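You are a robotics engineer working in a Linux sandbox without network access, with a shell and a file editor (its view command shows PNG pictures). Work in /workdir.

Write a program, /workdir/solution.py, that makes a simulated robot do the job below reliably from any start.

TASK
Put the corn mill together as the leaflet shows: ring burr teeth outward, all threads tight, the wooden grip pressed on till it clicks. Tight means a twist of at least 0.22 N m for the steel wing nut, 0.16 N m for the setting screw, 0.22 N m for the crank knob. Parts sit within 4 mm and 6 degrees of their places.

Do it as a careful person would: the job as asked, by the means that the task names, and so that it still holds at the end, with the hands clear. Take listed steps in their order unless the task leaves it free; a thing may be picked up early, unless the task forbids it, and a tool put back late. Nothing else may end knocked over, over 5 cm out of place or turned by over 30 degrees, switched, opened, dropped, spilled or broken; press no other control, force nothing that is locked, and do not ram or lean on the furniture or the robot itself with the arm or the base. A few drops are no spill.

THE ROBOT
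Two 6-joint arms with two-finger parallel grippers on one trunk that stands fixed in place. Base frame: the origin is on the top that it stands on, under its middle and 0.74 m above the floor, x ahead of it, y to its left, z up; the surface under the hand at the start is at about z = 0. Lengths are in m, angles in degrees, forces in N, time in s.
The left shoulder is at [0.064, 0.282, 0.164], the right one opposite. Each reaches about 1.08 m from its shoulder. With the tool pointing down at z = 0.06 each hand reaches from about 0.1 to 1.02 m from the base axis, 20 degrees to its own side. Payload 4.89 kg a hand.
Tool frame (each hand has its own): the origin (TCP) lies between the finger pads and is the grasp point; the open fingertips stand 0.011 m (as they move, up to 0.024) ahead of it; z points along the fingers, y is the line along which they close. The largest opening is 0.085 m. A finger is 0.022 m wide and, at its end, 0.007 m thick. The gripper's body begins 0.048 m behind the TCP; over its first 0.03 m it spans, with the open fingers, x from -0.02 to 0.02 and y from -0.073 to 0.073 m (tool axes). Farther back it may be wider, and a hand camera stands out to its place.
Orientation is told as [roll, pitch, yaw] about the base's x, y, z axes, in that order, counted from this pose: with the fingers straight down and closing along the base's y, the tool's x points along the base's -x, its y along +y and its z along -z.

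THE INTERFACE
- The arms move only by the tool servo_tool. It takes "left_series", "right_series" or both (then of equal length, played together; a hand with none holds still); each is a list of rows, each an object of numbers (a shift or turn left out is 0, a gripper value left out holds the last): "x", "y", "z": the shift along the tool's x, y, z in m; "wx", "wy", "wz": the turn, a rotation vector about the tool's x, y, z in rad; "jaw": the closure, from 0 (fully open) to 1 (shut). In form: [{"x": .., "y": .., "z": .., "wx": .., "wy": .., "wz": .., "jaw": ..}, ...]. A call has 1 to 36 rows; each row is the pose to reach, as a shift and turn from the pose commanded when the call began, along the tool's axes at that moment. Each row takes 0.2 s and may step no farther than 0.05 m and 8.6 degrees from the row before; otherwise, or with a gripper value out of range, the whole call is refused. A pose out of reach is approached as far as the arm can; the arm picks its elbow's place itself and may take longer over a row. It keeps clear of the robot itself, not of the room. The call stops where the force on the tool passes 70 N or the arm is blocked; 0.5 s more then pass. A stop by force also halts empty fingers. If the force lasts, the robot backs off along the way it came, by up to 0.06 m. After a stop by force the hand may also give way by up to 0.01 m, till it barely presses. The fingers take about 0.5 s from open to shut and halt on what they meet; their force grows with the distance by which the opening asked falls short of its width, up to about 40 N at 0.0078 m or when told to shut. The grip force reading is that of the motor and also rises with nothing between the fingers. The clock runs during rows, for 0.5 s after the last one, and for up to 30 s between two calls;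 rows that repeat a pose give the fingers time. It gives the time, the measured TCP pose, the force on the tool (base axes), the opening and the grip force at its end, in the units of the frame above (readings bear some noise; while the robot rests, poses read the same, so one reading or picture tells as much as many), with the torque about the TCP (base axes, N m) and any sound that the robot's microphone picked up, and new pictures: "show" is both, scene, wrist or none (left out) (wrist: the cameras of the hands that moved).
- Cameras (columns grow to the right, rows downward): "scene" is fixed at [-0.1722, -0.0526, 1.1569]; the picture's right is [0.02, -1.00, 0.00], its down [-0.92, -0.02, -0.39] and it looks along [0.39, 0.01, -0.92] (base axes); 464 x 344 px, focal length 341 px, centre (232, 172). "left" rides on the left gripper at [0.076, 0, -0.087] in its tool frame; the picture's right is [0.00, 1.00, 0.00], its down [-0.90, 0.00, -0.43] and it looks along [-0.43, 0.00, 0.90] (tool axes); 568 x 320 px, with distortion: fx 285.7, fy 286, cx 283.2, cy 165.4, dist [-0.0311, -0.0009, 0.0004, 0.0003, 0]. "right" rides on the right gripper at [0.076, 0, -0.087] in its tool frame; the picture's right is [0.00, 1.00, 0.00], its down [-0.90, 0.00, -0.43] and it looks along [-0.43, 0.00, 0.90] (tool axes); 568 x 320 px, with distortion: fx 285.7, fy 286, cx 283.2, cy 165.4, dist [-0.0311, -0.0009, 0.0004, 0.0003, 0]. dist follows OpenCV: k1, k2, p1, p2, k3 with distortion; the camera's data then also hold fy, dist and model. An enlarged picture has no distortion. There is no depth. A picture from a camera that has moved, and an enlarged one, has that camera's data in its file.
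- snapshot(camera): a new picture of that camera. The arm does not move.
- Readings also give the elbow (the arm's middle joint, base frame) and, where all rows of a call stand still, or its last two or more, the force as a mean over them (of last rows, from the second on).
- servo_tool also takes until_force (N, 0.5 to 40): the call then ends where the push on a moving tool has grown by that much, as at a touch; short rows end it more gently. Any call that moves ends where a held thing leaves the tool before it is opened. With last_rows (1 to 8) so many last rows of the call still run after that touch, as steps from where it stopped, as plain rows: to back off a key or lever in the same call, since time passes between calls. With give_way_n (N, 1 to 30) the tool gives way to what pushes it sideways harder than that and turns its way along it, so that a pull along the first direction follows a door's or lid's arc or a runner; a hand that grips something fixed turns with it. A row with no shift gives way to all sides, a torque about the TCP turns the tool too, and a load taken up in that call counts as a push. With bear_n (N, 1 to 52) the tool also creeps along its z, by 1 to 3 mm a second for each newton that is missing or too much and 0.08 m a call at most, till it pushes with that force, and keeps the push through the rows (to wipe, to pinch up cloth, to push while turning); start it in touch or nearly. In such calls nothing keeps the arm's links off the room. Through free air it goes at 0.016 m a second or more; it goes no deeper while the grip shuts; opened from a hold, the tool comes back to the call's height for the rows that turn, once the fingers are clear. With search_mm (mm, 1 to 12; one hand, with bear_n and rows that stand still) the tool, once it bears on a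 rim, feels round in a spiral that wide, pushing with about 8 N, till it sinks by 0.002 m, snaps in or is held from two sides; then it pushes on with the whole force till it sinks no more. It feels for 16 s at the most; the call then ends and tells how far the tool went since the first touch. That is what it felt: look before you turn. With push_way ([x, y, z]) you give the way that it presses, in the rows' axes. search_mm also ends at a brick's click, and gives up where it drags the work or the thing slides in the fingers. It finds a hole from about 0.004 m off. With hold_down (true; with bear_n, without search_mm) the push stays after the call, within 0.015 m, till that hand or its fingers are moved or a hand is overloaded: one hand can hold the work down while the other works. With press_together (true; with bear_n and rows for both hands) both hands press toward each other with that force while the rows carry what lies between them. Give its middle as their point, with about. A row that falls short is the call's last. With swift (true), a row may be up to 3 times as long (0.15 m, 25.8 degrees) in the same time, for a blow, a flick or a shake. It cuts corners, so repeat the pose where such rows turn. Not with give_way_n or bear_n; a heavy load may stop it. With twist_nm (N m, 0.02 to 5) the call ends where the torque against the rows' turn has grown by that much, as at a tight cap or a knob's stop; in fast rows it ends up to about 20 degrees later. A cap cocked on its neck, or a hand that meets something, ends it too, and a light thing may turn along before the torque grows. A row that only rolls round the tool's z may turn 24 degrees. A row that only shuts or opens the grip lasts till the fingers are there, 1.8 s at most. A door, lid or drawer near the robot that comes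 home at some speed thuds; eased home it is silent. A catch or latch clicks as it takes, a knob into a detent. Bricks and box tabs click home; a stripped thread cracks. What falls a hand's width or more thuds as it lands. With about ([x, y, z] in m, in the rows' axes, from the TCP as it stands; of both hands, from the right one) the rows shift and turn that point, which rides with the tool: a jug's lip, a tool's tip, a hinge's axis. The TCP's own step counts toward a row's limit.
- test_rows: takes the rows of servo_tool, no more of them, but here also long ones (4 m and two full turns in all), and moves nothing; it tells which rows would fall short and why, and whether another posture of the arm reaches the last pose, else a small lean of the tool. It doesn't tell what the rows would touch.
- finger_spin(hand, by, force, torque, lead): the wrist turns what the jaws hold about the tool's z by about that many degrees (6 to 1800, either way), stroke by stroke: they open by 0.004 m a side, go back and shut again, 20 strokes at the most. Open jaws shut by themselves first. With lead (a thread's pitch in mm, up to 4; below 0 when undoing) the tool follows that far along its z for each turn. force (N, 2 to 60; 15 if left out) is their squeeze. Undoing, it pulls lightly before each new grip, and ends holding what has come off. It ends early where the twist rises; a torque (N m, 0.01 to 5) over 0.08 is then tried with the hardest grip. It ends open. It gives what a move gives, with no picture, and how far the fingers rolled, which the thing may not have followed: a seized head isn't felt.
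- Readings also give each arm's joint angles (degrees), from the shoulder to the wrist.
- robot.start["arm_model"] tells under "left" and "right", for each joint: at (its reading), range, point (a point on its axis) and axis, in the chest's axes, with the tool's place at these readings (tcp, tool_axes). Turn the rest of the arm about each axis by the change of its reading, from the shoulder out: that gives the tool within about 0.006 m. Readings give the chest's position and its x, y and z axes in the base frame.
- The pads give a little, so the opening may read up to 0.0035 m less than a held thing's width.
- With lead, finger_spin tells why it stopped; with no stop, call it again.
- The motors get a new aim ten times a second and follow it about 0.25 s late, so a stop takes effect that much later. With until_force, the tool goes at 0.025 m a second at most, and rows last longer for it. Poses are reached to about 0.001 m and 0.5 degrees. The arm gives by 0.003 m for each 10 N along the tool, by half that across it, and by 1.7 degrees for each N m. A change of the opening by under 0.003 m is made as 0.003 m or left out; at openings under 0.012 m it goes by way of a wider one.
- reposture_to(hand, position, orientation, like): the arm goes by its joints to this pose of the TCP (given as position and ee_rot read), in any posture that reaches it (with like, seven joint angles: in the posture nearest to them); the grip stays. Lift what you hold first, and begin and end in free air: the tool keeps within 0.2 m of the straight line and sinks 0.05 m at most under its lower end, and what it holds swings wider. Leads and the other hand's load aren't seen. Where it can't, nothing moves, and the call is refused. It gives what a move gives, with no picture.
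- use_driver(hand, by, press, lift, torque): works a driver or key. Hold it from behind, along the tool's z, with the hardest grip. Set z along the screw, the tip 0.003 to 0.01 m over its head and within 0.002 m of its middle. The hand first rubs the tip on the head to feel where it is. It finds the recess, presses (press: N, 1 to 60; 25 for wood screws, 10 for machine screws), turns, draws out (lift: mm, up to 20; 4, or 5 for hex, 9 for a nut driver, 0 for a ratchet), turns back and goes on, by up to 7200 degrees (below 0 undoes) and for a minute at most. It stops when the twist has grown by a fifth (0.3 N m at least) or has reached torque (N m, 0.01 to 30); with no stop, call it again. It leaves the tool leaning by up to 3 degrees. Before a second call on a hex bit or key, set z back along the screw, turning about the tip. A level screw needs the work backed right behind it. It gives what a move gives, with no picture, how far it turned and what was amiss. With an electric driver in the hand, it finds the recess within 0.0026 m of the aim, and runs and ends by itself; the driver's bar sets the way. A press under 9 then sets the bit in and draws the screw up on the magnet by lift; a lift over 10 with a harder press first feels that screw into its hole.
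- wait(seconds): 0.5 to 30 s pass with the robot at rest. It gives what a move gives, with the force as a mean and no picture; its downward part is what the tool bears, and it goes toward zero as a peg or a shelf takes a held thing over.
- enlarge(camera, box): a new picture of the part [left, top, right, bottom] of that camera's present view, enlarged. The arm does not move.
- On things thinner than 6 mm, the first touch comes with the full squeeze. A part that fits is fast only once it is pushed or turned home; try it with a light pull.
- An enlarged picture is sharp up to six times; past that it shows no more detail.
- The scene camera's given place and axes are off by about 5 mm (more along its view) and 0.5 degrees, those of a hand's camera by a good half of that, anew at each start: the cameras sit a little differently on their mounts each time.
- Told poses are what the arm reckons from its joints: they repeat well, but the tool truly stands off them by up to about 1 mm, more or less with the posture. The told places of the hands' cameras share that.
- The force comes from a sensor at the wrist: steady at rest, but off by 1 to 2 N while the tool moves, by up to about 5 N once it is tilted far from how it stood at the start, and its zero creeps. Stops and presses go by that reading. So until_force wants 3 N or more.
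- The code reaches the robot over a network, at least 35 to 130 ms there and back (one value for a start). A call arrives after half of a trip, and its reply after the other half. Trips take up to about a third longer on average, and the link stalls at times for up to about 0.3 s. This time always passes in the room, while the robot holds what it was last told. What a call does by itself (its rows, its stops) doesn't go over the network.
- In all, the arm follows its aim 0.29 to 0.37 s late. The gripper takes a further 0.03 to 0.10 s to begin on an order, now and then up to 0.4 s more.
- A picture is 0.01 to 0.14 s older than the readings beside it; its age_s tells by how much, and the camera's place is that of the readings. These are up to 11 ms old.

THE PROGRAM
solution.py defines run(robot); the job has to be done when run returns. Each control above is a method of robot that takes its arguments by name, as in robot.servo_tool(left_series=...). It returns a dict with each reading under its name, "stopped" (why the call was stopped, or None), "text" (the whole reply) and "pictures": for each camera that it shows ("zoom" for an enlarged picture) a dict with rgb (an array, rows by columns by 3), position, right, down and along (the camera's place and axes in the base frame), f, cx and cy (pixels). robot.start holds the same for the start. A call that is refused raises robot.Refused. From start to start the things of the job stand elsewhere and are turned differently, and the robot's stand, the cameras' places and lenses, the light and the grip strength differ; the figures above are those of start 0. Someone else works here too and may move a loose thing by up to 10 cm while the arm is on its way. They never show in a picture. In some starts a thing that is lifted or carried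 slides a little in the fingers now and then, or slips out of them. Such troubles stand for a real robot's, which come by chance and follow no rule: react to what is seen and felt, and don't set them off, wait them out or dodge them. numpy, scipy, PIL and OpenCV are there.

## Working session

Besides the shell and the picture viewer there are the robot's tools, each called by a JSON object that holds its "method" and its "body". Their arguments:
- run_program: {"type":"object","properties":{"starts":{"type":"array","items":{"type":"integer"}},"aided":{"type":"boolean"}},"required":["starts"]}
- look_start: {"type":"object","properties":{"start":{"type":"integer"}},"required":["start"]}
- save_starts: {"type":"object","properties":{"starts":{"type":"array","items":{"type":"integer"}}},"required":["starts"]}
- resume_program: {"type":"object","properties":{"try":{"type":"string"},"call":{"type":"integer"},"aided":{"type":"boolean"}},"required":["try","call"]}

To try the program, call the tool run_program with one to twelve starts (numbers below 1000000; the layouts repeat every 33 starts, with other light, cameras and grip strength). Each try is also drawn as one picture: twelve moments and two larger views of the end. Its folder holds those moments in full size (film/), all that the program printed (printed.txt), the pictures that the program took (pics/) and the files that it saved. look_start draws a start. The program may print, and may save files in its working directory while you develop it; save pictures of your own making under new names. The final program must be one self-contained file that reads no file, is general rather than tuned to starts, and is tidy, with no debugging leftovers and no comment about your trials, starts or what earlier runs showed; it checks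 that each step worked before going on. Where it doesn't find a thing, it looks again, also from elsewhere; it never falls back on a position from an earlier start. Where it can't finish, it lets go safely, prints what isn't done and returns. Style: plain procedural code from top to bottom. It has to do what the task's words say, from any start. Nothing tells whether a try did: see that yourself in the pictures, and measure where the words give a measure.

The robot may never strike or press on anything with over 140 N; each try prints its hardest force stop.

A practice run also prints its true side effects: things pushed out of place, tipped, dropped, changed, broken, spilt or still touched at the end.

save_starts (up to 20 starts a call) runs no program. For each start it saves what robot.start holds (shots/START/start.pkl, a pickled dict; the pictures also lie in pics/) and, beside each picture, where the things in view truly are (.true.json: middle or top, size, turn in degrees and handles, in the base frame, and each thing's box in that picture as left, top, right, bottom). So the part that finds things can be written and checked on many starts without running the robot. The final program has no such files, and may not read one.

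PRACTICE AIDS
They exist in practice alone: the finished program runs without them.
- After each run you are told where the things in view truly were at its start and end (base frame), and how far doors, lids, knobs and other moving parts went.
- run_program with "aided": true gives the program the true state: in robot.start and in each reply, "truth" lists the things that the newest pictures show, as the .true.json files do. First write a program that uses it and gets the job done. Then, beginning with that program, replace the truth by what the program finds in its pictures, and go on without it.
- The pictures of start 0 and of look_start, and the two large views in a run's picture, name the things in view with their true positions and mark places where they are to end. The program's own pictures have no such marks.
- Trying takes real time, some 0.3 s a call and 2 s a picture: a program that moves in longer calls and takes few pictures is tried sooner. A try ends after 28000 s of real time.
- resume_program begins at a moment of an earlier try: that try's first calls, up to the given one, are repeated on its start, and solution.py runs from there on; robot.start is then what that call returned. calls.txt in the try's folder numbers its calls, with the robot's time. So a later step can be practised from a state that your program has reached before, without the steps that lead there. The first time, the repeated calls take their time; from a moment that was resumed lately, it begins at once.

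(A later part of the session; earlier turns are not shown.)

```bash
cd /workdir; cat dev/s3_arm.py
```

```text
# ---------------------------------------------------------------- the arms and the room they need

# robot, its newest readings, the cameras' mount errors, the poses of the things (things),
# what each hand holds with its pose in the tool's frame (held) and the parts on the mill (fitted)
state = {}

UPPER_ARM, FOREARM, WRIST_SIDE, WRIST_LINK, HAND_LENGTH = 0.425, 0.3922, 0.134, 0.0997, 0.242
JOINTS_LOW = np.array([-120, -80, 0, 15, -60, -150, -170])
JOINTS_HIGH = np.array([140, 90, 0, 155, 230, 150, 170])
WIDE_OPEN = 85 * MM
MAST = np.array([(0, 0, 0.05, 0.055), (0.045, 0, 0.085, 0.035), (-0.08, 0, 0.085, 0.04),
                 *[(-0.3 * up, -0.06 * up, 0.1 + up, 0.035) for up in np.arange(0.04, 0.7, 0.05)]])


def side_of(hand):
    return 1 if hand == "right" else -1


def other(hand):
    return "left" if hand == "right" else "right"


def arm_base(hand):
    return np.array([0.06, -0.42 * side_of(hand), 0.164])


def reading(hand, name):
    return np.array(state["readings"][f"{hand}_{name}"], float)


def joints(hand):
    return reading(hand, "joint angles")


def opening_of(hand):
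    return float(reading(hand, "grip_width"))


def tool_pose(hand):
    pose = shift(*reading(hand, "position"))
    pose[:3, :3] = Rotation.from_euler("xyz", reading(hand, "ee_rot"), degrees=True).as_matrix()
    return pose @ turn(Y, 180)


def arm_frames(hand, angles):
    """For rows of joint angles: the tool's poses, and balls (x, y, z, radius) that cover the arm."""
    pan, lift, _, elbow, pitch, bend, roll = np.radians(np.atleast_2d(angles)).T[..., None]
    side = side_of(hand)
    ahead, aside = np.cos(pan) * X + side * np.sin(pan) * Y, side * np.cos(pan) * Y - np.sin(pan) * X
    slopes = (lift, lift + elbow, lift + elbow - pitch + np.pi / 2, lift + elbow - pitch + np.pi)
    upper, fore, link, down = [ahead * np.sin(slope) + Z * np.cos(slope) for slope in slopes]
    base = arm_base(hand) + 0 * ahead
    middle = base + UPPER_ARM * upper
    wrist = middle + FOREARM * fore
    centre = wrist + WRIST_SIDE * aside + WRIST_LINK * link
    along = np.cos(bend) * aside + np.sin(bend) * down
    across = -np.cos(roll) * link - side * np.sin(roll) * np.cross(along, link)
    tool = np.tile(np.eye(4), (len(pan), 1, 1))
    tool[:, :3] = np.stack([across, np.cross(along, across), along, centre + HAND_LENGTH * along], -1)
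    balls = [(base - 0.12 * Z, 0.078), (base, 0.066), (base + 0.08 * aside, 0.062),
             (base + 0.15 * aside, 0.062),
             *[(base + 0.138 * aside + far * upper, 0.052) for far in np.arange(0.08, 0.4, 0.068)],
             *[(middle + far * aside, 0.062) for far in (0.15, 0.075, 0)],
             *[(middle + far * fore, 0.044) for far in np.arange(0.08, 0.36, 0.062)],
             *[(wrist + far * aside, 0.046) for far in (-0.015, 0.06)],
             *[(centre - far * link, 0.046) for far in (0.12, 0.065)],
             *[(centre + far * along, 0.044) for far in (-0.02, 0.03, 0.08)]]
    return tool, np.stack([np.column_stack([at, np.full(len(at), size)]) for at, size in balls], 1)


@lru_cache(maxsize=64)
def hand_balls(opening):
    """Balls that cover the gripper and its camera, in the tool's frame."""
    inner, tip = opening / MM / 2, fingertip(opening) / MM
    balls = [(0, 0, -130, 49), (0, 0, -106, 43), (79, 0, -99, 32), (50, 0, -128, 26)]
    for y in (-1, 1):
        balls += [(0, y * 18, -70, 24), (0, y * (inner + 13), tip - 54, 23), (0, y * 44, -78, 24)]
        balls += [(x * (11 - size), y * (inner + size), tip - back, size) for x in (-1, 0, 1)
                  for back, size in ((3.6, 3.6), (10, 4), (18, 6), (29, 10))]
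        balls += [(x, y * (inner + out), tip, 0) for x in (-11, 11) for out in (0, 7)]
    return np.array(balls) * MM


def postures(hand, pose):
    """The joint angles, within their ranges, that put the tool at pose."""
    side, along = side_of(hand), pose[:3, 2]
    centre = pose[:3, 3] - HAND_LENGTH * along - arm_base(hand)
    if length(centre[:2]) < WRIST_SIDE + 0.02:
        return []
    pan = np.arctan2(side * centre[1], centre[0]) - np.arcsin(WRIST_SIDE / length(centre[:2]))
    ahead, aside = np.cos(pan) * X + side * np.sin(pan) * Y, side * np.cos(pan) * Y - np.sin(pan) * X
    found = []
    for flip in (1, -1):
        slope = np.arctan2(flip * along @ ahead, flip * along[2]) - np.pi / 2
        link = ahead * np.sin(slope) + Z * np.cos(slope)
        wrist = centre - WRIST_LINK * link
        out, up = wrist @ ahead, wrist[2]
        cosine = (out ** 2 + up ** 2 - UPPER_ARM ** 2 - FOREARM ** 2) / (2 * UPPER_ARM * FOREARM)
        elbow = np.arccos(np.clip(cosine, -1, 1))
        lift = np.arctan2(out, up) - np.arctan2(FOREARM * np.sin(elbow), UPPER_ARM + FOREARM * cosine)
        roll = side * np.arctan2(pose[:3, 0] @ np.cross(link, along), -pose[:3, 0] @ link)
        angles = np.degrees([pan, lift, 0, elbow, lift + elbow - slope + np.pi / 2,
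                             flip * np.arccos(np.clip(along @ aside, -1, 1)), roll])
        angles[4] = wrap(angles[4] - 90) + 90
        if (angles >= JOINTS_LOW).all() and (angles <= JOINTS_HIGH).all():
            found.append(angles)
    return found


def ball_gaps(these, those):
    apart = length(these[..., :, None, :3] - those[..., None, :, :3])
    return (apart - these[..., :, None, 3] - those[..., None, :, 3]).min((-1, -2))


@lru_cache(maxsize=None)
def outline_of(name, spacing=8 * MM):
    return edge_points([{**solid, "rims": (1, 1)} for solid in shape_of(name)], X, spacing)[0]


SIZES = {kind: length(outline_of(kind)).max() for kind in SHAPES}


def room_around(balls, ignore=()):
    """For rows of balls, the least distance to the things that are not to be ignored."""
    room = np.full(balls.shape[:-1], 0.06)
    for name, pose in state["things"].items():
        near = length(balls[..., :3] - pose[:3, 3]) - balls[..., 3] < SIZES[kind_of(name)] + 0.06
        if name not in ignore and near.any():
            shape = shape_of(name) + [tube(0, 100, 20.5)] * (name == "auger")
            room[near] = np.minimum(room[near], distance_to(balls[near][:, :3], shape, pose)
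                                    - balls[near][:, 3])
    return room.min(-1)


def placed_balls(tools, balls):
    centres = np.einsum("nij,kj->nki", tools[:, :3, :3], balls[:, :3]) + tools[:, None, :3, 3]
    return np.dstack([centres, np.tile(balls[:, 3], (len(tools), 1))])


def all_balls(hand, angles, opening):
    tools, arm = arm_frames(hand, angles)
    return np.vstack([arm[0], placed_balls(tools, hand_balls(opening))[0]])


def load_balls(load):
    if load is None:
        return np.zeros((0, 4))
    points = apply(load[1], outline_of(load[0]))
    return np.column_stack([points, np.zeros(len(points))])


def clearance(hand, angles, opening, load=None, ignore=(), floor=0.0, far=None):
    """For rows of joint angles, the room left round the arm, its hand and its load.

    far is the posture in which the other arm is reckoned with, if not as it stands.
    """
    tools, arm = arm_frames(hand, angles)
    end = placed_balls(tools, np.vstack([hand_balls(opening), load_balls(load)]))
    moving = np.concatenate([arm[:, 2:], end], 1)
    wrist_on = moving[:, 16:]
    body = [ball_gaps(wrist_on, arm[:, :12]), ball_gaps(end, arm[:, 12:17]), ball_gaps(moving, MAST)]
    if other(hand) not in ignore:
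        far_tool, far_arm = arm_frames(other(hand), joints(other(hand)) if far is None else far)
        far_end = placed_balls(far_tool, np.vstack([hand_balls(opening_of(other(hand))),
                                                    load_balls(state["held"][other(hand)])[::4]]))
        body.append(ball_gaps(moving, np.vstack([far_arm[0], far_end[0]])) - 0.02)
    under_shoulder = room_around(arm[:, 2:4] + [0, 0, 0, 0.02], ignore)
    return np.min([np.min(body, 0) - 0.015, (moving[..., 2] - moving[..., 3]).min(1) - floor,
                   room_around(moving[:, 2:], ignore), 10 * under_shoulder], 0)


def between(start, goal, step=3.0):
    return np.linspace(start, goal, int(np.abs(goal - start).max() / step) + 2)


def route(hand, goal):
    """Joint angles that lead clear of everything from where the arm is to goal."""
    start, opening, load = joints(hand), opening_of(hand), state["held"][hand]
    least = clearance(hand, [start, goal], opening, load).min()
    margin = min(0.025, least - 0.2 * abs(least) - MM)

    def is_clear(a, b):
        steps = between(a, b)
        wrists = arm_frames(hand, steps)[0] @ [0, 0, -HAND_LENGTH, 1]
        pans = np.radians(steps[:, 0])
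        out = ((wrists[:, :2] - arm_base(hand)[:2])
               * np.column_stack([np.cos(pans), side_of(hand) * np.sin(pans)])).sum(1)
        return (out.min() > 0.06 and clearance(hand, steps[::5], opening, load).min() > margin
                and clearance(hand, steps, opening, load).min() > margin)

    if is_clear(start, goal):
        return [start, goal]
    dice = np.random.default_rng(0)
    trees = ([[start]], [[goal]])
    for attempt in range(500):
        spread = min(1.0, 0.15 + attempt / 80)
        via = start + (goal - start) * dice.uniform(size=7 if attempt % 2 else 1)
        via = via + spread * dice.normal([0, -15, 0, -25, 0, 0, 0], [30, 20, 0, 25, 30, 25, 25])
        via = via.clip(JOINTS_LOW, JOINTS_HIGH)
        if clearance(hand, via, opening, load)[0] < margin:
            continue
        reached = []
        for tree in trees:
            nearest = sorted(tree[1:], key=lambda path: length(path[-1] - via))[:2]
            path = next((path for path in [tree[0], *nearest] if is_clear(path[-1], via)), None)
            if path:
                tree.append(path + [via])
                reached.append(path)
        if len(reached) == 2:
            return reached[0] + [via] + reached[1][::-1]
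    raise Trouble(f"the {hand} arm finds no clear way")


# ---------------------------------------------------------------- moving

def load_pose(hand):
    return tool_pose(hand) @ state["held"][hand][1]


def forget(name, pose):
    state["last seen"][name] = pose
    state["things"].pop(name, None)
    state["fitted"].discard(name)


def call(control, **arguments):
    """Calls one of the robot's controls, and checks that the hands still have their loads."""
    try:
        reply = getattr(state["robot"], control)(**arguments)
    except state["robot"].Refused as refusal:
        raise Trouble(str(refusal)) from None
    state["readings"].update(reply)
    state["clicks"] += "click" in reply["text"]
    for hand, load in state["held"].items():
        if load and (opening_of(hand) < 1.5 * MM or "left the tool" in reply["text"]):
            forget(load[0], load_pose(hand))
            state["held"][hand] = None
            state["aims"][hand] = tool_pose(hand)
            raise Trouble(f"the {load[0]} has slipped out of the fingers")
    return reply


def aim(hand):
    """The pose that the tool was last told to take."""
    return state["aims"][hand]


def servo(hand, poses, openings=(), **options):
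    """One call with a row for each pose; openings (m) go with the first rows."""
    rows = [dict(zip(("x", "y", "z", "wx", "wy", "wz"), to_steps(inverse(aim(hand)) @ pose).tolist()))
            for pose in poses]
    for row, opening in zip(rows, openings):
        row["jaw"] = float(np.clip(1 - opening / WIDE_OPEN, 0, 1))
    reply = call("servo_tool", **{hand + "_series": rows}, **options)
    reply["short"] = bool(reply["stopped"]) or "out of reach" in reply["text"]
    state["aims"][hand] = tool_pose(hand) if reply["short"] or "bear_n" in options else poses[-1]
    return reply


def swing(hand, angles):
    """Moves the arm a short way by its joints, as it must where its wrist is nearly straight."""
    pose = arm_frames(hand, angles)[0][0]
    turns = Rotation.from_matrix((pose @ turn(Y, 180))[:3, :3]).as_euler("xyz", degrees=True)
    reply = call("reposture_to", hand=hand, position=pose[:3, 3].tolist(), orientation=turns.tolist(),
                 like=angles.tolist())
    reply["short"] = bool(reply["stopped"])
    state["aims"][hand] = tool_pose(hand) if reply["short"] else pose
    return reply


def hanging_posture(hand, pose):
    """The posture for a level tool in which the hand hangs under the forearm."""
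    return min(postures(hand, pose), key=lambda angles: abs(angles[1] + angles[3] - angles[4] - 90))


def turned_about(pose, point, axis, degrees):
    return shift(*point) @ turn(axis, degrees) @ shift(*-point) @ pose


def levelled(pose, pivot):
    return turned_about(pose, pivot, unit(np.cross(Z, pose[:3, 2])), np.degrees(np.arcsin(pose[2, 2])))


def with_wrist_bent(hand, pose, pivot, bend):
    """The level pose, swung round pivot till the wrist is bent by bend (degrees)."""
    return turned_about(pose, pivot, Z, side_of(hand) * (bend - hanging_posture(hand, pose)[5]))


def set_jaws(hand, opening):
    servo(hand, [aim(hand)] * 3, [opening])


def follow(hand, poses, **options):
    """Plays poses as rows, in as few calls as can be, till one falls short."""
    batch = []
    for index, pose in enumerate(poses):
        batch.append(pose)
        if index == len(poses) - 1 or len(batch) == 35 or gap(aim(hand), pose)[1] > 150:
            reply = servo(hand, batch + [pose], **options)
            batch = []
            if reply["short"]:
                break
    return reply


def blend(start, goal, share):
    return start @ from_steps(share * to_steps(inverse(start) @ goal))


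def probe(hand, goal, force, speed=0.024):
    """Moves the tool along a straight line till it meets force (N); tells how far from goal it ends."""
    for _ in range(3):
        far, angle = gap(aim(hand), goal)
        shares = np.linspace(0, 1, int(max(far / (0.2 * speed), angle / 4)) + 2)[1:]
        reply = follow(hand, [blend(aim(hand), goal, share) for share in shares], until_force=force)
        if reply["stopped"] or not reply["short"] or abs(joints(hand)[5]) > 3:
            break
        pivot = aim(hand)[:3, 3]
        bend = np.sign(hanging_posture(hand, levelled(goal, goal[:3, 3]))[5])
        swing(hand, hanging_posture(hand, with_wrist_bent(hand, levelled(aim(hand), pivot), pivot, bend)))
    return gap(aim(hand), goal)[0]


def glide(hand, goal, force=10):
    """Moves the tool along a straight line that is meant to be free."""
    if probe(hand, goal, force) > 2 * MM:
        raise Trouble(f"the {hand} hand has met something")


def settle(hand, goal, way=None):
    """Moves the tool to goal, and to and fro there to average out the arm's error."""
    way = goal[:3, 2] if way is None else way
    for count, back in enumerate((2 * MM, 0, 2 * MM, 0)):
        glide(hand, shift(*(-back * way)) @ goal)
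        state["aims"][hand] = blend(aim(hand), tool_pose(hand), 1 / (count + 1.3))


def sweep(hand, angles):
    """Leads the tool along the path of these closely spaced joint angles, easing in and out."""
    pace = 0.7 if state["held"][hand] else 1.0
    tools = arm_frames(hand, angles)[0]
    turns = Rotation.from_matrix(tools[1:, :3, :3] @ tools[:-1, :3, :3].transpose(0, 2, 1))
    effort = np.max([length(np.diff(tools[:, :3, 3], axis=0)) / (0.042 * pace),
                     np.degrees(turns.magnitude()) / 7.5, np.abs(np.diff(angles, axis=0)).max(1) / 10], 0)
    progress = np.r_[0, np.cumsum(effort)]
    weights = np.r_[0.3, 0.7, np.ones(max(0, int(progress[-1]) - 1)), 0.7, 0.3]
    marks = np.cumsum(weights) / weights.sum() * progress[-1]
    steps = np.column_stack([np.interp(marks, progress, column) for column in angles.T])
    return follow(hand, list(arm_frames(hand, steps)[0]))


def stretches(corners):
    """The route in pieces, cut where the wrist comes near its straight position or leaves it."""
    for a, b in zip(corners, corners[1:]):
        angles = between(a, b, 0.5)
        cuts = np.unique(np.r_[0, np.flatnonzero(np.diff(np.abs(angles[:, 5]) < 6)), len(angles) - 1])
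        yield from (angles[first:last + 1] for first, last in zip(cuts, cuts[1:]))


def travel(hand, goal):
    """Moves the arm to the joint angles goal along a clear route."""
    for _ in range(3):
        if np.abs(joints(hand) - goal).max() < 0.6:
            return
        for angles in stretches(route(hand, goal)):
            reply = swing(hand, angles[-1]) if abs(angles[:, 5].mean()) < 6 else sweep(hand, angles)
            if reply["stopped"]:
                raise Trouble(reply["stopped"])
            if reply["short"]:
                break
        else:
            return
    raise Trouble(f"the {hand} arm falls short of its goal")


def effort_to(hand, angles):
    """How far the joints have to turn; a wrist bent backward counts as far."""
    return length((angles - joints(hand)) * [1, 1, 0, 1, 0.6, 0.6, 0.4]) + 250 * (angles[5] < -30)


def has_room(hand, pose, margin):
    """The postures in which the arm has room with its tool at pose."""
    return [angles for angles in postures(hand, pose)
            if clearance(hand, angles, opening_of(hand), state["held"][hand])[0] > margin]


def go_to(hand, *poses, margin=4 * MM):
    """Moves the tool to that one of these poses which is nearest and has room."""
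    poses = [levelled(pose, pose[:3, 3]) if abs(pose[2, 2]) < 0.02 else pose for pose in poses]
    options = [angles for pose in poses for angles in has_room(hand, pose, margin)]
    if not options:
        raise Trouble(f"the {hand} arm has no room where it has to go")
    travel(hand, min(options, key=lambda angles: effort_to(hand, angles)))


def rest_of(hand):
    """The posture that has the arm raised and swung as far outward as its shoulder has room."""
    rests = np.array([[pan, -20, 0, 85, 65, 90, 0] for pan in np.arange(25, -46, -5.0)])
    free = clearance(hand, rests, WIDE_OPEN, ignore=HANDS) > 0.012
    return rests[max(0, np.argmin(np.r_[free, False]) - 1)]


def park(hand):
    travel(hand, rest_of(hand))


# ---------------------------------------------------------------- looking

CAMERA = frame([0.076, 0, -0.087], [-0.431, 0, 0.902], Y)
SIGHT = unit([-0.29, 0, 0.957])


def picture(hand, target, radius):
    """An enlarged picture of what lies within radius of the point target."""
    local = apply(inverse(tool_pose(hand) @ CAMERA), target)
    lens = state["lenses"][hand]
    size = np.array(lens["rgb"].shape[1::-1])
    half = size * np.clip(lens["f"] * radius / local[2] / size[1], 1 / 12, 1 / 2)
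    middle = np.clip(lens["f"] * local[:2] / local[2] + [lens["cx"], lens["cy"]], half, size - half)
    corners = [int(round(value)) for value in np.r_[middle - half, middle + half]]
    shot = call("enlarge", camera=hand, box=corners)["pictures"]["zoom"]
    return {"rgb": shot["rgb"], "told": frame(shot["position"], shot["along"], shot["right"]),
            "f": shot["f"], "centre": np.array([shot["cx"], shot["cy"]]) - 0.5,
            "mount": state["mounts"][hand], "maps": {},
            "robot": np.vstack([MAST, *[arm_frames(each, joints(each))[1][0] for each in HANDS]]),
            "fingers": [(finger_shape(opening_of(each)), tool_pose(each)) for each in HANDS]}


def sighting_pose(eye, target, up):
    """The tool's pose that has its camera at eye, looking at target, on the side up of the hand."""
    return frame(eye, np.subtract(target, eye), up) @ inverse(frame(CAMERA[:3, 3], SIGHT, X))


def look_from(hand, eye, target, up, radius):
    go_to(hand, sighting_pose(eye, target, up), margin=0.015)
    return picture(hand, target, radius)


def begin(robot):
    warnings.filterwarnings("ignore")
    state.update(robot=robot, readings=dict(robot.start), lenses=robot.start["pictures"], things={}, fitted=set(),
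                 held=dict.fromkeys(HANDS), mounts={hand: {"error": np.eye(4), "views": []} for hand in HANDS})
    state.update({"last seen": {}, "failed holds": [], "clicks": 0})
    state["aims"] = {hand: tool_pose(hand) for hand in HANDS}
```

```bash
cd /workdir; cat dev/s5_look.py dev/s6_hand.py
```

```text
# ---------------------------------------------------------------- looking round

# where a camera stands, and the place on the table that it looks at; the first three make the survey
LOOKOUTS = {
    "right": [((0.20, -0.17, 0.55), (0.15, -0.27)), ((0.43, -0.30, 0.55), (0.48, -0.33)),
              ((0.30, -0.06, 0.55), (0.27, -0.02)), ((0.30, -0.32, 0.40), (0.36, -0.02)),
              ((0.42, -0.12, 0.50), (0.56, -0.14)), ((0.40, -0.52, 0.55), (0.45, -0.56))],
    "left": [((0.20, 0.17, 0.55), (0.15, 0.28)), ((0.40, 0.34, 0.55), (0.44, 0.35)),
             ((0.42, 0.04, 0.55), (0.49, -0.02)), ((0.38, 0.34, 0.40), (0.34, 0.02)),
             ((0.55, 0.32, 0.55), (0.68, 0.28)), ((0.24, 0.08, 0.50), (0.05, 0.05))]}


def views_from(hand, sights, target, radius):
    """Pictures of target from those of the sights (eye, up) that the hand can get to."""
    return [look_from(hand, eye, target, up, radius) for eye, up in sights
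            if has_room(hand, sighting_pose(eye, target, up), 0.015)]


def look_out(hand, index):
    eye, target = LOOKOUTS[hand][index]
    return views_from(hand, [(eye, -X)], np.r_[target, 0], 0.19)


def note(name, views, least):
    """Searches the views for a thing, first the usual way up, and notes where it is."""
    ways_up = WAYS_UP[kind_of(name)]
    sureness, pose = search(name, views, ways_up[:1])[0]
    if sureness < 0.3 and ways_up[1:]:
        sureness, pose = search(name, views, ways_up)[0]
    log('note', name, round(sureness, 2), pose[:3, 3], round(pose[2, 2], 2))
    if sureness > least:
        state["things"][name] = pose
    return sureness > least


def calibrate(hand, views):
    """Fits the mill, and how the hand's camera sits on its mount, to these views and the earlier ones."""
    mount, mill = state["mounts"][hand], state["things"]["mill"]
    mount["views"] += views
    for reach in (6.0, 2.0):
        mill, share = fit(mount["views"], SHAPES["mill"], mill, play_on_table(mill, 5, 3, 1.0, 0.2),
                          placed(state["fitted"]), reach, [mount])
    if share < 0.5:
        raise Trouble("the mill is not where it seemed to be")
    change = mill @ inverse(state["things"]["mill"])
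    for name in ("mill", *state["fitted"]):
        state["things"][name] = change @ state["things"][name]


def survey():
    """Finds the mill and the things round it."""
    outermost_first = sorted(HANDS, key=lambda hand: -joints(hand)[0])
    views = [view for hand in outermost_first for view in look_out(hand, 0)]
    note("hopper", views, 0.4)
    for hand in HANDS:
        park(other(hand))
        views += look_out(hand, 1) + look_out(hand, 2)
        if "mill" not in state["things"] and not note("mill", views, 0.2):
            raise Trouble("the mill is not to be seen")
        middle = apply(state["things"]["mill"], (-0.02, 0, -0.03))
        inward = side_of(hand) * Y
        above = [(middle + (0.03, 0, 0.38), -X), (middle + (-0.09, 0, 0.36) - 0.05 * inward, inward - 0.3 * X),
                 (middle + 0.34 * Z - 0.2 * inward, -inward), (middle + 0.28 * Z - 0.22 * inward, Z)]
        note("leaflet", views, 0.15)
        close = views_from(hand, above, middle, 0.11)
        calibrate(hand, close)
        views += close
    for name in THINGS[1:]:
        note(name, views, 0.2)
    # which face of the ring burr is up can only be told from close by
    if "ring" in state["things"]:
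        forget("ring", state["things"]["ring"])


def viewpoints(hand, points, screens, distances, leans):
    """Postures in which the hand's camera sees points: what each is worth, the way to it from them, and it."""
    target = (points.min(0) + points.max(0)) / 2
    options = []
    for far, lean, yaw in product(distances, leans, range(0, 360, 30)):
        way = apply(turn(Z, yaw) @ turn(Y, lean), Z)
        eye = target + far * way
        worth = -2 * hidden(points, eye, screens).mean() - 4 * far
        options += [(worth - effort_to(hand, angles) / 500, way, angles) for up in (X, -X, Y, -Y)
                    for angles in postures(hand, sighting_pose(eye, target, up + 0.5 * Z)) if abs(angles[5]) > 15]
    return options


def examine(name, pose):
    """Looks at what seems to be a thing from three sides: how sure it is to be that, and its pose."""
    middle, radius = middle_of(name, pose)
    points, views, ways = spread_out(apply(pose, outline_of(name)), 40), [], []
    for hand in hands_near(middle):
        clear_for(hand)
        options = viewpoints(hand, points, others_than(name, pose), (0.24, 0.3, 0.38), (12, 30, 42))
        while options and len(views) < 3:
            options.sort(key=lambda option: option[0] + min([0.7, *[length(option[1] - way) for way in ways]])
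                         - 3 * abs(option[1][2] - 0.87))
            _, way, angles = options.pop()
            if clearance(hand, angles, WIDE_OPEN)[0] > 0.02:
                travel(hand, angles)
                views.append(picture(hand, middle, radius + 0.025))
                ways.append(way)
        if len(views) == 3:
            break
    return make_out(name, views, middle) if views else (0.0, pose)


def hands_near(place):
    return HANDS if place[1] > 0 else HANDS[::-1]


def clear_for(hand):
    """Gets the other arm out of the way, and the hand's fingers out of its camera's sight."""
    park(other(hand))
    if opening_of(hand) < 0.08:
        set_jaws(hand, WIDE_OPEN)


def take_stock(view, views):
    """Finds the loose things again that a new view shows to have moved."""
    for name in THINGS[2:]:
        pose = state["things"].get(name)
        if pose is not None and name not in state["fitted"]:
            points = apply(pose, outline_of(name))
            pixels = project(view, points)
            if (in_picture(view, pixels).all() and sample(uncovered(view, others_than(name)), pixels[None]).min() > 0
                    and overlap(name, [view], pose) < 0.25):
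                log('gone', name)
                forget(name, pose)
                note(name, views, 0.3)


def look_for(name):
    """Looks over the table till it finds a thing, first where it was last, and sees how it lies."""
    last = state["last seen"].get(name, shift(0.3))[:3, 3] * [1, 1, 0]
    views, examined = [], []
    for tour, hand in product(([None, 1, 2, 0], [3, 4, 5]), hands_near(last)):
        for index in tour:
            clear_for(hand)
            over = np.clip(last - 0.04 * X, (0.2, -0.35, 0.48), (0.45, 0.35, 0.48))
            for view in views_from(hand, [(over, -X)], last, 0.17) if index is None else look_out(hand, index):
                views.append(view)
                take_stock(view, views)
                for sureness, pose in search(name, views, WAYS_UP[kind_of(name)]):
                    middle = middle_of(name, pose)[0]
                    if sureness > max(0.3 - 0.02 * len(views), 0.1) and all(
                            length(middle - place) > 0.03 for place, _, _ in examined):
                        log('candidate', name, round(sureness, 2), middle)
                        examined.append((middle, *examine(name, pose)))
                        log_truth(name)
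                        break
                _, sureness, pose = max(examined, key=lambda each: each[1], default=(None, 0, None))
                if sureness > 0.38 - 0.015 * len(views):
                    state["things"][name] = pose
                    return
    raise Trouble(f"the {name} is nowhere to be seen")


# ---------------------------------------------------------------- holds

def grasp(width, tips, z_axis, x_axis, spare=20):
    """A hold across width (mm), with the middle of the fingertips at tips (mm) in the part's frame."""
    pose = frame(np.multiply(tips, MM), z_axis, x_axis) @ shift(z=-fingertip(width * MM))
    return {"pose": pose, "width": width * MM, "opening": (width + spare) * MM, "cost": 0}


def turned(holds, angles):
    """The holds, turned about the part's z."""
    return [{**hold, "pose": turn(Z, angle) @ hold["pose"]} for hold in holds for angle in angles]


def either_way(holds):
    """The holds with the camera on either side."""
    return [{**hold, "pose": hold["pose"] @ turn(Z, angle)} for hold in holds for angle in (0, 180)]


def tilted(holds, angles):
    """The holds, tilted along the pads so that the fingertips' lower corners stay as high as before."""
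    found = []
    for hold, angle in product(holds, angles):
        corner = shift(x=-np.sign(angle) * 11 * MM, z=fingertip(hold["width"]))
        inward = shift(x=np.clip(angle / 45, -1, 1) * 11 * MM)
        found.append({**hold, "pose": hold["pose"] @ inward @ corner @ turn(Y, angle) @ inverse(corner)})
    return found


def all_round(name, holds):
    """The holds in every turn that is the same to the part."""
    return turned(holds, range(0, 360, PERIOD[kind_of(name)] or 30))


SLANTS = (0, 12, -12, 22, -22)
# how a part that rests as usual is held when it is put on
HOLDS = {
    "ring": either_way(tilted([grasp(21, (0, 35.2, 4.0), -Z, X, 16)], SLANTS)),
    "auger": turned([grasp(40, (-15, 0, 50), -X, Z)], [9, -11, 29]),
    "hub": tilted([grasp(30, (0, 0, 9.2), -Z, X)], SLANTS),
    "yoke": tilted([grasp(28, (0, 0, 1.5), -Z, Y)], SLANTS),
    "nut": tilted([grasp(34, (0, 0, 5), -Z, Y, 16)], (0, -20, 20, -40, 40)),
    "screw": tilted([grasp(40, (0, 0, 5), -Z, Y, 16)], (0, -20, 20, -40, 40)),
    "crank": [grasp(16, (-30, 0, 1.5), -Z, X),
              *tilted([{**grasp(16, (-30, 0, 1.5), -Z, -X), "cost": 1000}], (0, -15))],
    "knob": either_way(tilted([grasp(32.5, (3.1, 0, 5), -Z, Y)], SLANTS)),
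    "grip": (tilted([grasp(29, (-12, 0, 42), -X, Z)], (-20, -35))
             + tilted([grasp(29, (-12, 0, 42), -X, -Z)], [55])),
    "hopper": either_way([grasp(3.8, (0, 58, 78.5), -Z, X)]),
}
# where else a part can be pinched: the width and the middle (mm), and the line along which the fingers close
ACROSS = [apply(turn(Z, angle), Y) for angle in (0, 25, -25, 60, -60, 90)]
PINCHES = {
    "ring": [(21, (0, 35.2, 7), Y), (21, (0, 35.2, 2), Y), (9, (0, 38, 4.5), Z)],
    "auger": [(40, (0, 0, z), line) for z in (25, 45, 65) for line in ACROSS[:3]],
    "hub": [(30, (0, 0, 20), Y), (7.2, (0, 37, 3.6), Z), (7.2, (0, 39, 3.6), Z + 0.5 * Y)],
    "yoke": [*[(28, (0, y, z), X) for y in (0, 28, 52) for z in (1, 6.5)],
             (7.5, (0, 35, 3.75), Z), (22, (0, 0, 14), Y)],
    "nut": [*[(34, (0, 0, 12.5), X + slant * Y) for slant in (0, 0.3, -0.3)],
            *[(14, (0, 0, 5), line) for line in ACROSS[:3]]],
    "screw": [*[(40, (0, 0, 15), X + slant * Y) for slant in (0, 0.3, -0.3)],
              *[(7, (0, 0, -14), line) for line in ACROSS]],
    "crank": [*[(16, (x, 0, 6), Y) for x in (-30, -50, -68)], (8, (-45, 0, 6), Z),
              *[(32, (0, 0, 7), line) for line in ACROSS[:3]], *[(10, (-95, 0, 35), line) for line in ACROSS]],
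    "knob": [(32.5, (3.1, 0, 13), X), (35.2, (-6.3, 0, 11), Y), (35.2, (-6.3, 0, 15), Y)],
    "grip": [(29, (0, 0, z), Y) for z in (20, 36, 54)],
    "hopper": [(3.8, (0, 58, 85), Y), (45, (0, 0, 6), Y)],
}


def hand_for(name):
    return "left" if name in ("crank", "knob", "grip", "hopper") else "right"


def lowest(balls, ups):
    """How far balls reach down, for each of these ways up."""
    return (balls[:, :3] @ np.atleast_2d(ups).T - balls[:, 3:]).min(0)


def hand_at(pose, opening):
    return placed_balls(pose[None], hand_balls(opening))[0]


def spare_holds(name):
    """Holds for a part as it lies now: each of its pinches from all sides, as deep as there is room."""
    kind, pose, holds = kind_of(name), state["things"][name], []
    floor = apply(pose, outline_of(name, 2 * MM))[:, 2].min()
    floor *= floor > 2 * MM
    for (width, middle, line), spin, angle in product(PINCHES[kind], range(0, 360, PERIOD[kind] or 30),
                                                      range(-60, 61, 15)):
        across = apply(turn(Z, spin), unit(line))
        centred = (frame(apply(turn(Z, spin), middle) * MM, across, -pose[2, :3] + 1e-3 * X)
                   @ frame((0, 0, 0), X, Y) @ turn(Y, angle))
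        if (pose @ centred)[2, 2] > -0.4:
            continue
        for aside in {0, np.sign(angle) * 7 * MM}:
            tool = centred @ shift(x=aside, z=-fingertip(width * MM))
            room = (lowest(hand_at(pose @ tool, width * MM), Z)[0] - floor) / -(pose @ tool)[2, 2]
            for depth in np.arange(min(room - 0.3 * MM, 10 * MM), 2 * MM, -2 * MM):
                balls = np.vstack([hand_at(tool @ shift(z=depth), (width + more) * MM) for more in (5, 14)])
                if (distance_to(balls[:, :3], SHAPES[kind], np.eye(4)) > balls[:, 3]).all():
                    holds.append({"pose": tool @ shift(z=depth), "width": width * MM, "opening": (width + 14) * MM,
                                  "cost": 250 - 15000 * depth + 5000 * abs(aside) + 300 * abs(across @ pose[2, :3])})
                    break
    return either_way(holds)


def as_held(name, hold):
    """A part's pose in the tool's frame; the hub burr, pinched askew by its faces, comes to lie flat on the pads."""
    tool = hold["pose"]
    if name == "hub" and abs(tool[2, 1]) > 0.5:
        tool = turned_about(tool, apply(tool, 0.018 * Z), tool[:3, 0], np.degrees(np.arctan(tool[2, 2] / tool[2, 1])))
    return inverse(tool)


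@lru_cache(maxsize=None)
def ways_to_set_down(kind):
    """Ways up from which a part settles to rest; how far each leaves it from the usual one or lets it tip;
    and how far the part reaches down in each."""
    points, falls, ups, costs = outline_of(kind, 2 * MM), np.array([0, 10, 20, 35, 45]), [], []
    for (tilt, toward), spin, way in product(WAYS_UP[kind] + [(180, 0)] * (kind == "ring"),
                                             range(0, 360, PERIOD[kind] if PERIOD[kind] > 90 else 15),
                                             range(0, 360, 45)):
        leaning = apply(turn(Z, toward + spin) @ turn(Y, tilt) @ turn(Z, way),
                        np.outer(np.sin(np.radians(falls)), X) + np.outer(np.cos(np.radians(falls)), Z))
        heights = -((points - points.mean(0)) @ leaning.T).min(0)
        count = max(1, np.cumprod(np.diff(heights) > 0).sum())
        ups += list(leaning[:count])
        costs += list(10 * abs(tilt - WAYS_UP[kind][0][0]) + 15 * falls[:count])
    return np.array(ups), np.array(costs), (points @ np.transpose(ups)).min(0)


def best_way_up(name, tool, width):
    """The best way up in which a tool, at this pose in a part's frame, can set it down; and how bad that is."""
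    ups, costs, foot = ways_to_set_down(kind_of(name))
    balls = np.vstack([hand_at(tool, width + more) for more in (0, 14 * MM)]) * [1, 1, 1, 1.15]
    steepness = -ups @ tool[:3, 2]
    costs = costs + 300 * (1 - steepness) + 5000 * (steepness < 0.48) + 1e6 * (foot - MM - lowest(balls, ups)).clip(0)
    return ups[costs.argmin()], costs.min()


def way_to_take(name, hand, holds, suits=None):
    """The handiest hold that suits and that the hand has room for, with the posture before it; or None."""
    at, far, found = state["things"][name], rest_of(other(hand)), []
    middle = middle_of(name, at)[0]

    def awkwardness(hold):
        pose = at @ hold["pose"]
        return hold["cost"] + 300 * length(pose[:2, 2]) + 3000 * length((apply(pose, 0.015 * Z) - middle)[:2])

    for hold in sorted(holds, key=awkwardness):
        pose = at @ hold["pose"]
        balls = hand_at(pose, hold["opening"])
        if found and awkwardness(hold) + 100 > min(way["cost"] for way in found):
            break
        if (pose[2, 2] > -0.4 or lowest(balls, Z) < -0.5 * MM or room_around(balls[None], [name]) < 1.5 * MM
                or any(np.less(gap(pose, failed), (4 * MM, 5)).all() for failed in state["failed holds"])):
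            continue
        for angles, above in product(postures(hand, pose), postures(hand, pose @ shift(z=-0.06))):
            if np.abs(above - angles).max() < 30:
                room = min(*clearance(hand, between(angles, above, 5), hold["opening"], None, [name], -0.02, far),
                           *clearance(hand, above, WIDE_OPEN, far=far))
                if room > 1.5 * MM and (suits is None or suits(hold)):
                    cost = awkwardness(hold) + effort_to(hand, angles) + 20000 * max(0.015 - room, 0)
                    found.append({**hold, "cost": cost, "above": above})
    return min(found, key=lambda way: way["cost"], default=None)


# ---------------------------------------------------------------- taking things and putting them down

def look_closely(name, hand):
    """Fits a thing on the table to a picture from close by; tells whether it is still as it was."""
    before, kind = state["things"][name], kind_of(name)
    middle, radius = middle_of(name, before)
    starts = [before] + [before @ shift(z=71.1 * MM) @ turn(Y, 180) @ turn(Z, 180)] * (kind == "grip")
    play = play_on_table(before, 5, 8 if PERIOD[kind] or abs(before[2, 2]) < 0.95 else 0, 0.2, 0.3)
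    pose, share = best_fit([picture(hand, middle, radius + 0.015)], shape_of(name), starts, play,
                           others_than(name, before), 4.0)
    log('close', name, mm(inverse(before) @ pose), round(share, 2), joints(hand))
    state["things"][name] = pose
    if share < (0.4 if kind in ("nut", "knob", "auger") else 0.52):
        forget(name, before)
    return name in state["things"] and gap(before, pose)[0] < 8 * MM


def take(name, hand, way):
    """Tries to pick a thing up from the table; tells whether the hand has it."""
    clear_for(hand)
    travel(hand, way["above"])
    if not look_closely(name, hand):
        return False
    goal = state["things"][name] @ way["pose"]
    set_jaws(hand, way["opening"])
    settle(hand, goal @ shift(z=-0.035))
    if probe(hand, goal, 6, 0.02) < 2 * MM:
        set_jaws(hand, 0)
    log('closed', name, hand, opening_of(hand), way["width"], mm(inverse(goal) @ tool_pose(hand)), reading(hand, 'force'), 'tool', goal[:3, 2].round(2))
    forget(name, state["things"][name])
    if abs(opening_of(hand) - way["width"] + 0.5 * MM) < 3 * MM:
        state["held"][hand] = (name, as_held(name, way))
    else:
        state["failed holds"].append(goal)
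        set_jaws(hand, way["opening"])
    glide(hand, shift(z=0.01) @ goal @ shift(z=-0.04), 20)
    return bool(state["held"][hand])


def tool_for(pose, in_hand):
    """The tool's pose that has its load at pose; a nearly level tool is kept quite level."""
    tool = pose @ inverse(in_hand)
    return levelled(tool, pose[:3, 3]) if abs(tool[2, 2]) < 0.15 else tool


def let_go(hand, spare=14 * MM):
    name, in_hand = state["held"][hand]
    state["things"][name] = tool_pose(hand) @ in_hand
    state["held"][hand] = None
    set_jaws(hand, opening_of(hand) + spare)


def set_down(hand, drop):
    """Lowers the load, by drop at the most, till it touches; then lets go."""
    name = state["held"][hand][0]
    probe(hand, shift(z=-drop) @ aim(hand), 5, 0.012)
    log('set down', name, load_pose(hand)[:3, 3], apply(load_pose(hand), outline_of(name))[:, 2].min().round(4), reading(hand, 'force'))
    let_go(hand)
    glide(hand, aim(hand) @ shift(z=-0.05))


# the room that the work takes at the two ends of the mill, in its frame
WORK_SPACE = {"right": [box(-140, 50, -90, 90, 0, 95), box(-85, 50, -120, 120, 0, 450)],
              "left": [box(-140, 50, -75, 75, -330, -100), box(-85, 50, -120, 120, -520, -100)]}


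def free_places(name, pose):
    """Places on the table for a thing that rests as at pose, the best first."""
    mill, side = state["things"]["mill"], -side_of(hand_for(name))
    places = np.array([(x, side * y, 0) for x in np.arange(0.16, 0.61, 0.02) for y in np.arange(-0.1, 0.5, 0.02)])
    middle, radius = middle_of(name, pose)
    balls = np.stack([np.column_stack([places + height * Z, np.full(len(places), radius)])
                      for height in (0.01, 0.12)], 1)
    room = np.min([room_around(balls, [name]), length(places[:, :2]) - radius - 0.14,
                   0.55 - radius - np.abs(places[:, 1] - mill[1, 3]),
                   *[length(places[:, :2] - arm_base(hand)[:2]) - radius - 0.2 for hand in HANDS],
                   *[distance_to(places + 0.1 * Z, boxes[:1 + (middle[2] > 0.025)], mill) - radius + 0.03
                     for boxes in WORK_SPACE.values()]], 0)
    return places[np.argsort(0.05 * length(places - (0.4, side * 0.2, 0)) - room)][:25]


def put_aside(hand, up):
    """Puts the load down in the open, this way up in its own frame, turned as is handy."""
    name, in_hand = state["held"][hand]
    rest = resting(kind_of(name), np.degrees(np.arccos(np.clip(up[2], -1, 1))), heading(up))
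    rest = shift(*-middle_of(name, rest)[0][:2]) @ rest
    rest = turn(Z, -90 * side_of(hand_for(name)) - heading(rest[:3, 2])) @ rest
    for place, yaw in product(free_places(name, rest), (0, 45, -45, 90, -90, 135, -135, 180)):
        goal = shift(*place) @ turn(Z, yaw) @ rest @ inverse(in_hand)
        for angles, above in product(postures(hand, goal), has_room(hand, shift(z=0.03) @ goal, 0.02)):
            if above[5] > 20 and np.abs(above - angles).max() < 20 and postures(hand, goal @ shift(z=-0.05)) and (
                    clearance(hand, angles, WIDE_OPEN, floor=-0.03)[0] > 0.01):
                travel(hand, above)
                return set_down(hand, 0.05)
    raise Trouble(f"there is no room for the {name}")


def move_aside(name):
    """Moves a thing into the open by whichever hand gets at it, and turns it toward its usual way up."""
    for _ in range(5):
        if name not in state["things"]:
            look_for(name)
        holds = spare_holds(name)
        for hold in holds:
            hold["up"], cost = best_way_up(name, inverse(as_held(name, hold)), hold["width"])
            hold["cost"] += cost
        ways = [(hand, way) for hand in HANDS for way in [way_to_take(name, hand, holds)] if way]
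        if not ways:
            raise Trouble(f"neither hand can get at the {name}")
        hand, way = min(ways, key=lambda each: each[1]["cost"])
        log('aside', name, hand, 'up', state['things'][name][2, :3].round(2), 'to', way["up"].round(2), round(way["cost"]))
        if take(name, hand, way):
            put_aside(hand, way["up"])
            if all(abs(np.degrees(np.arccos(way["up"][2])) - tilt) > 2 for tilt, _ in WAYS_UP[kind_of(name)]):
                forget(name, state["things"][name])
                look_for(name)
            return
    raise Trouble(f"the {name} can't be picked up")


def lies_on(upper, lower):
    """Whether one loose part lies on or in another."""
    above, below = [apply(state["things"][name], outline_of(name)) for name in (upper, lower)]
    outline = cv2.convexHull(below[:, :2].astype(np.float32))
    return above[:, 2].mean() > below[:, 2].mean() and any(
        cv2.pointPolygonTest(outline, point, False) > 0 for point in above[:, :2].tolist())


def clear_way(name):
    """Moves aside the other loose parts that lie on this one, or where it and its hand have to go."""
    for each in SEATS:
        if each in state["things"] and each != name and each not in state["fitted"]:
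            points = apply(state["things"][each], outline_of(each))
            if name in state["things"] and lies_on(each, name):
                forget(each, state["things"][each])
                move_aside(each)
            elif distance_to(points, WORK_SPACE[hand_for(name)], state["things"]["mill"]).min() < 0:
                move_aside(each)
```

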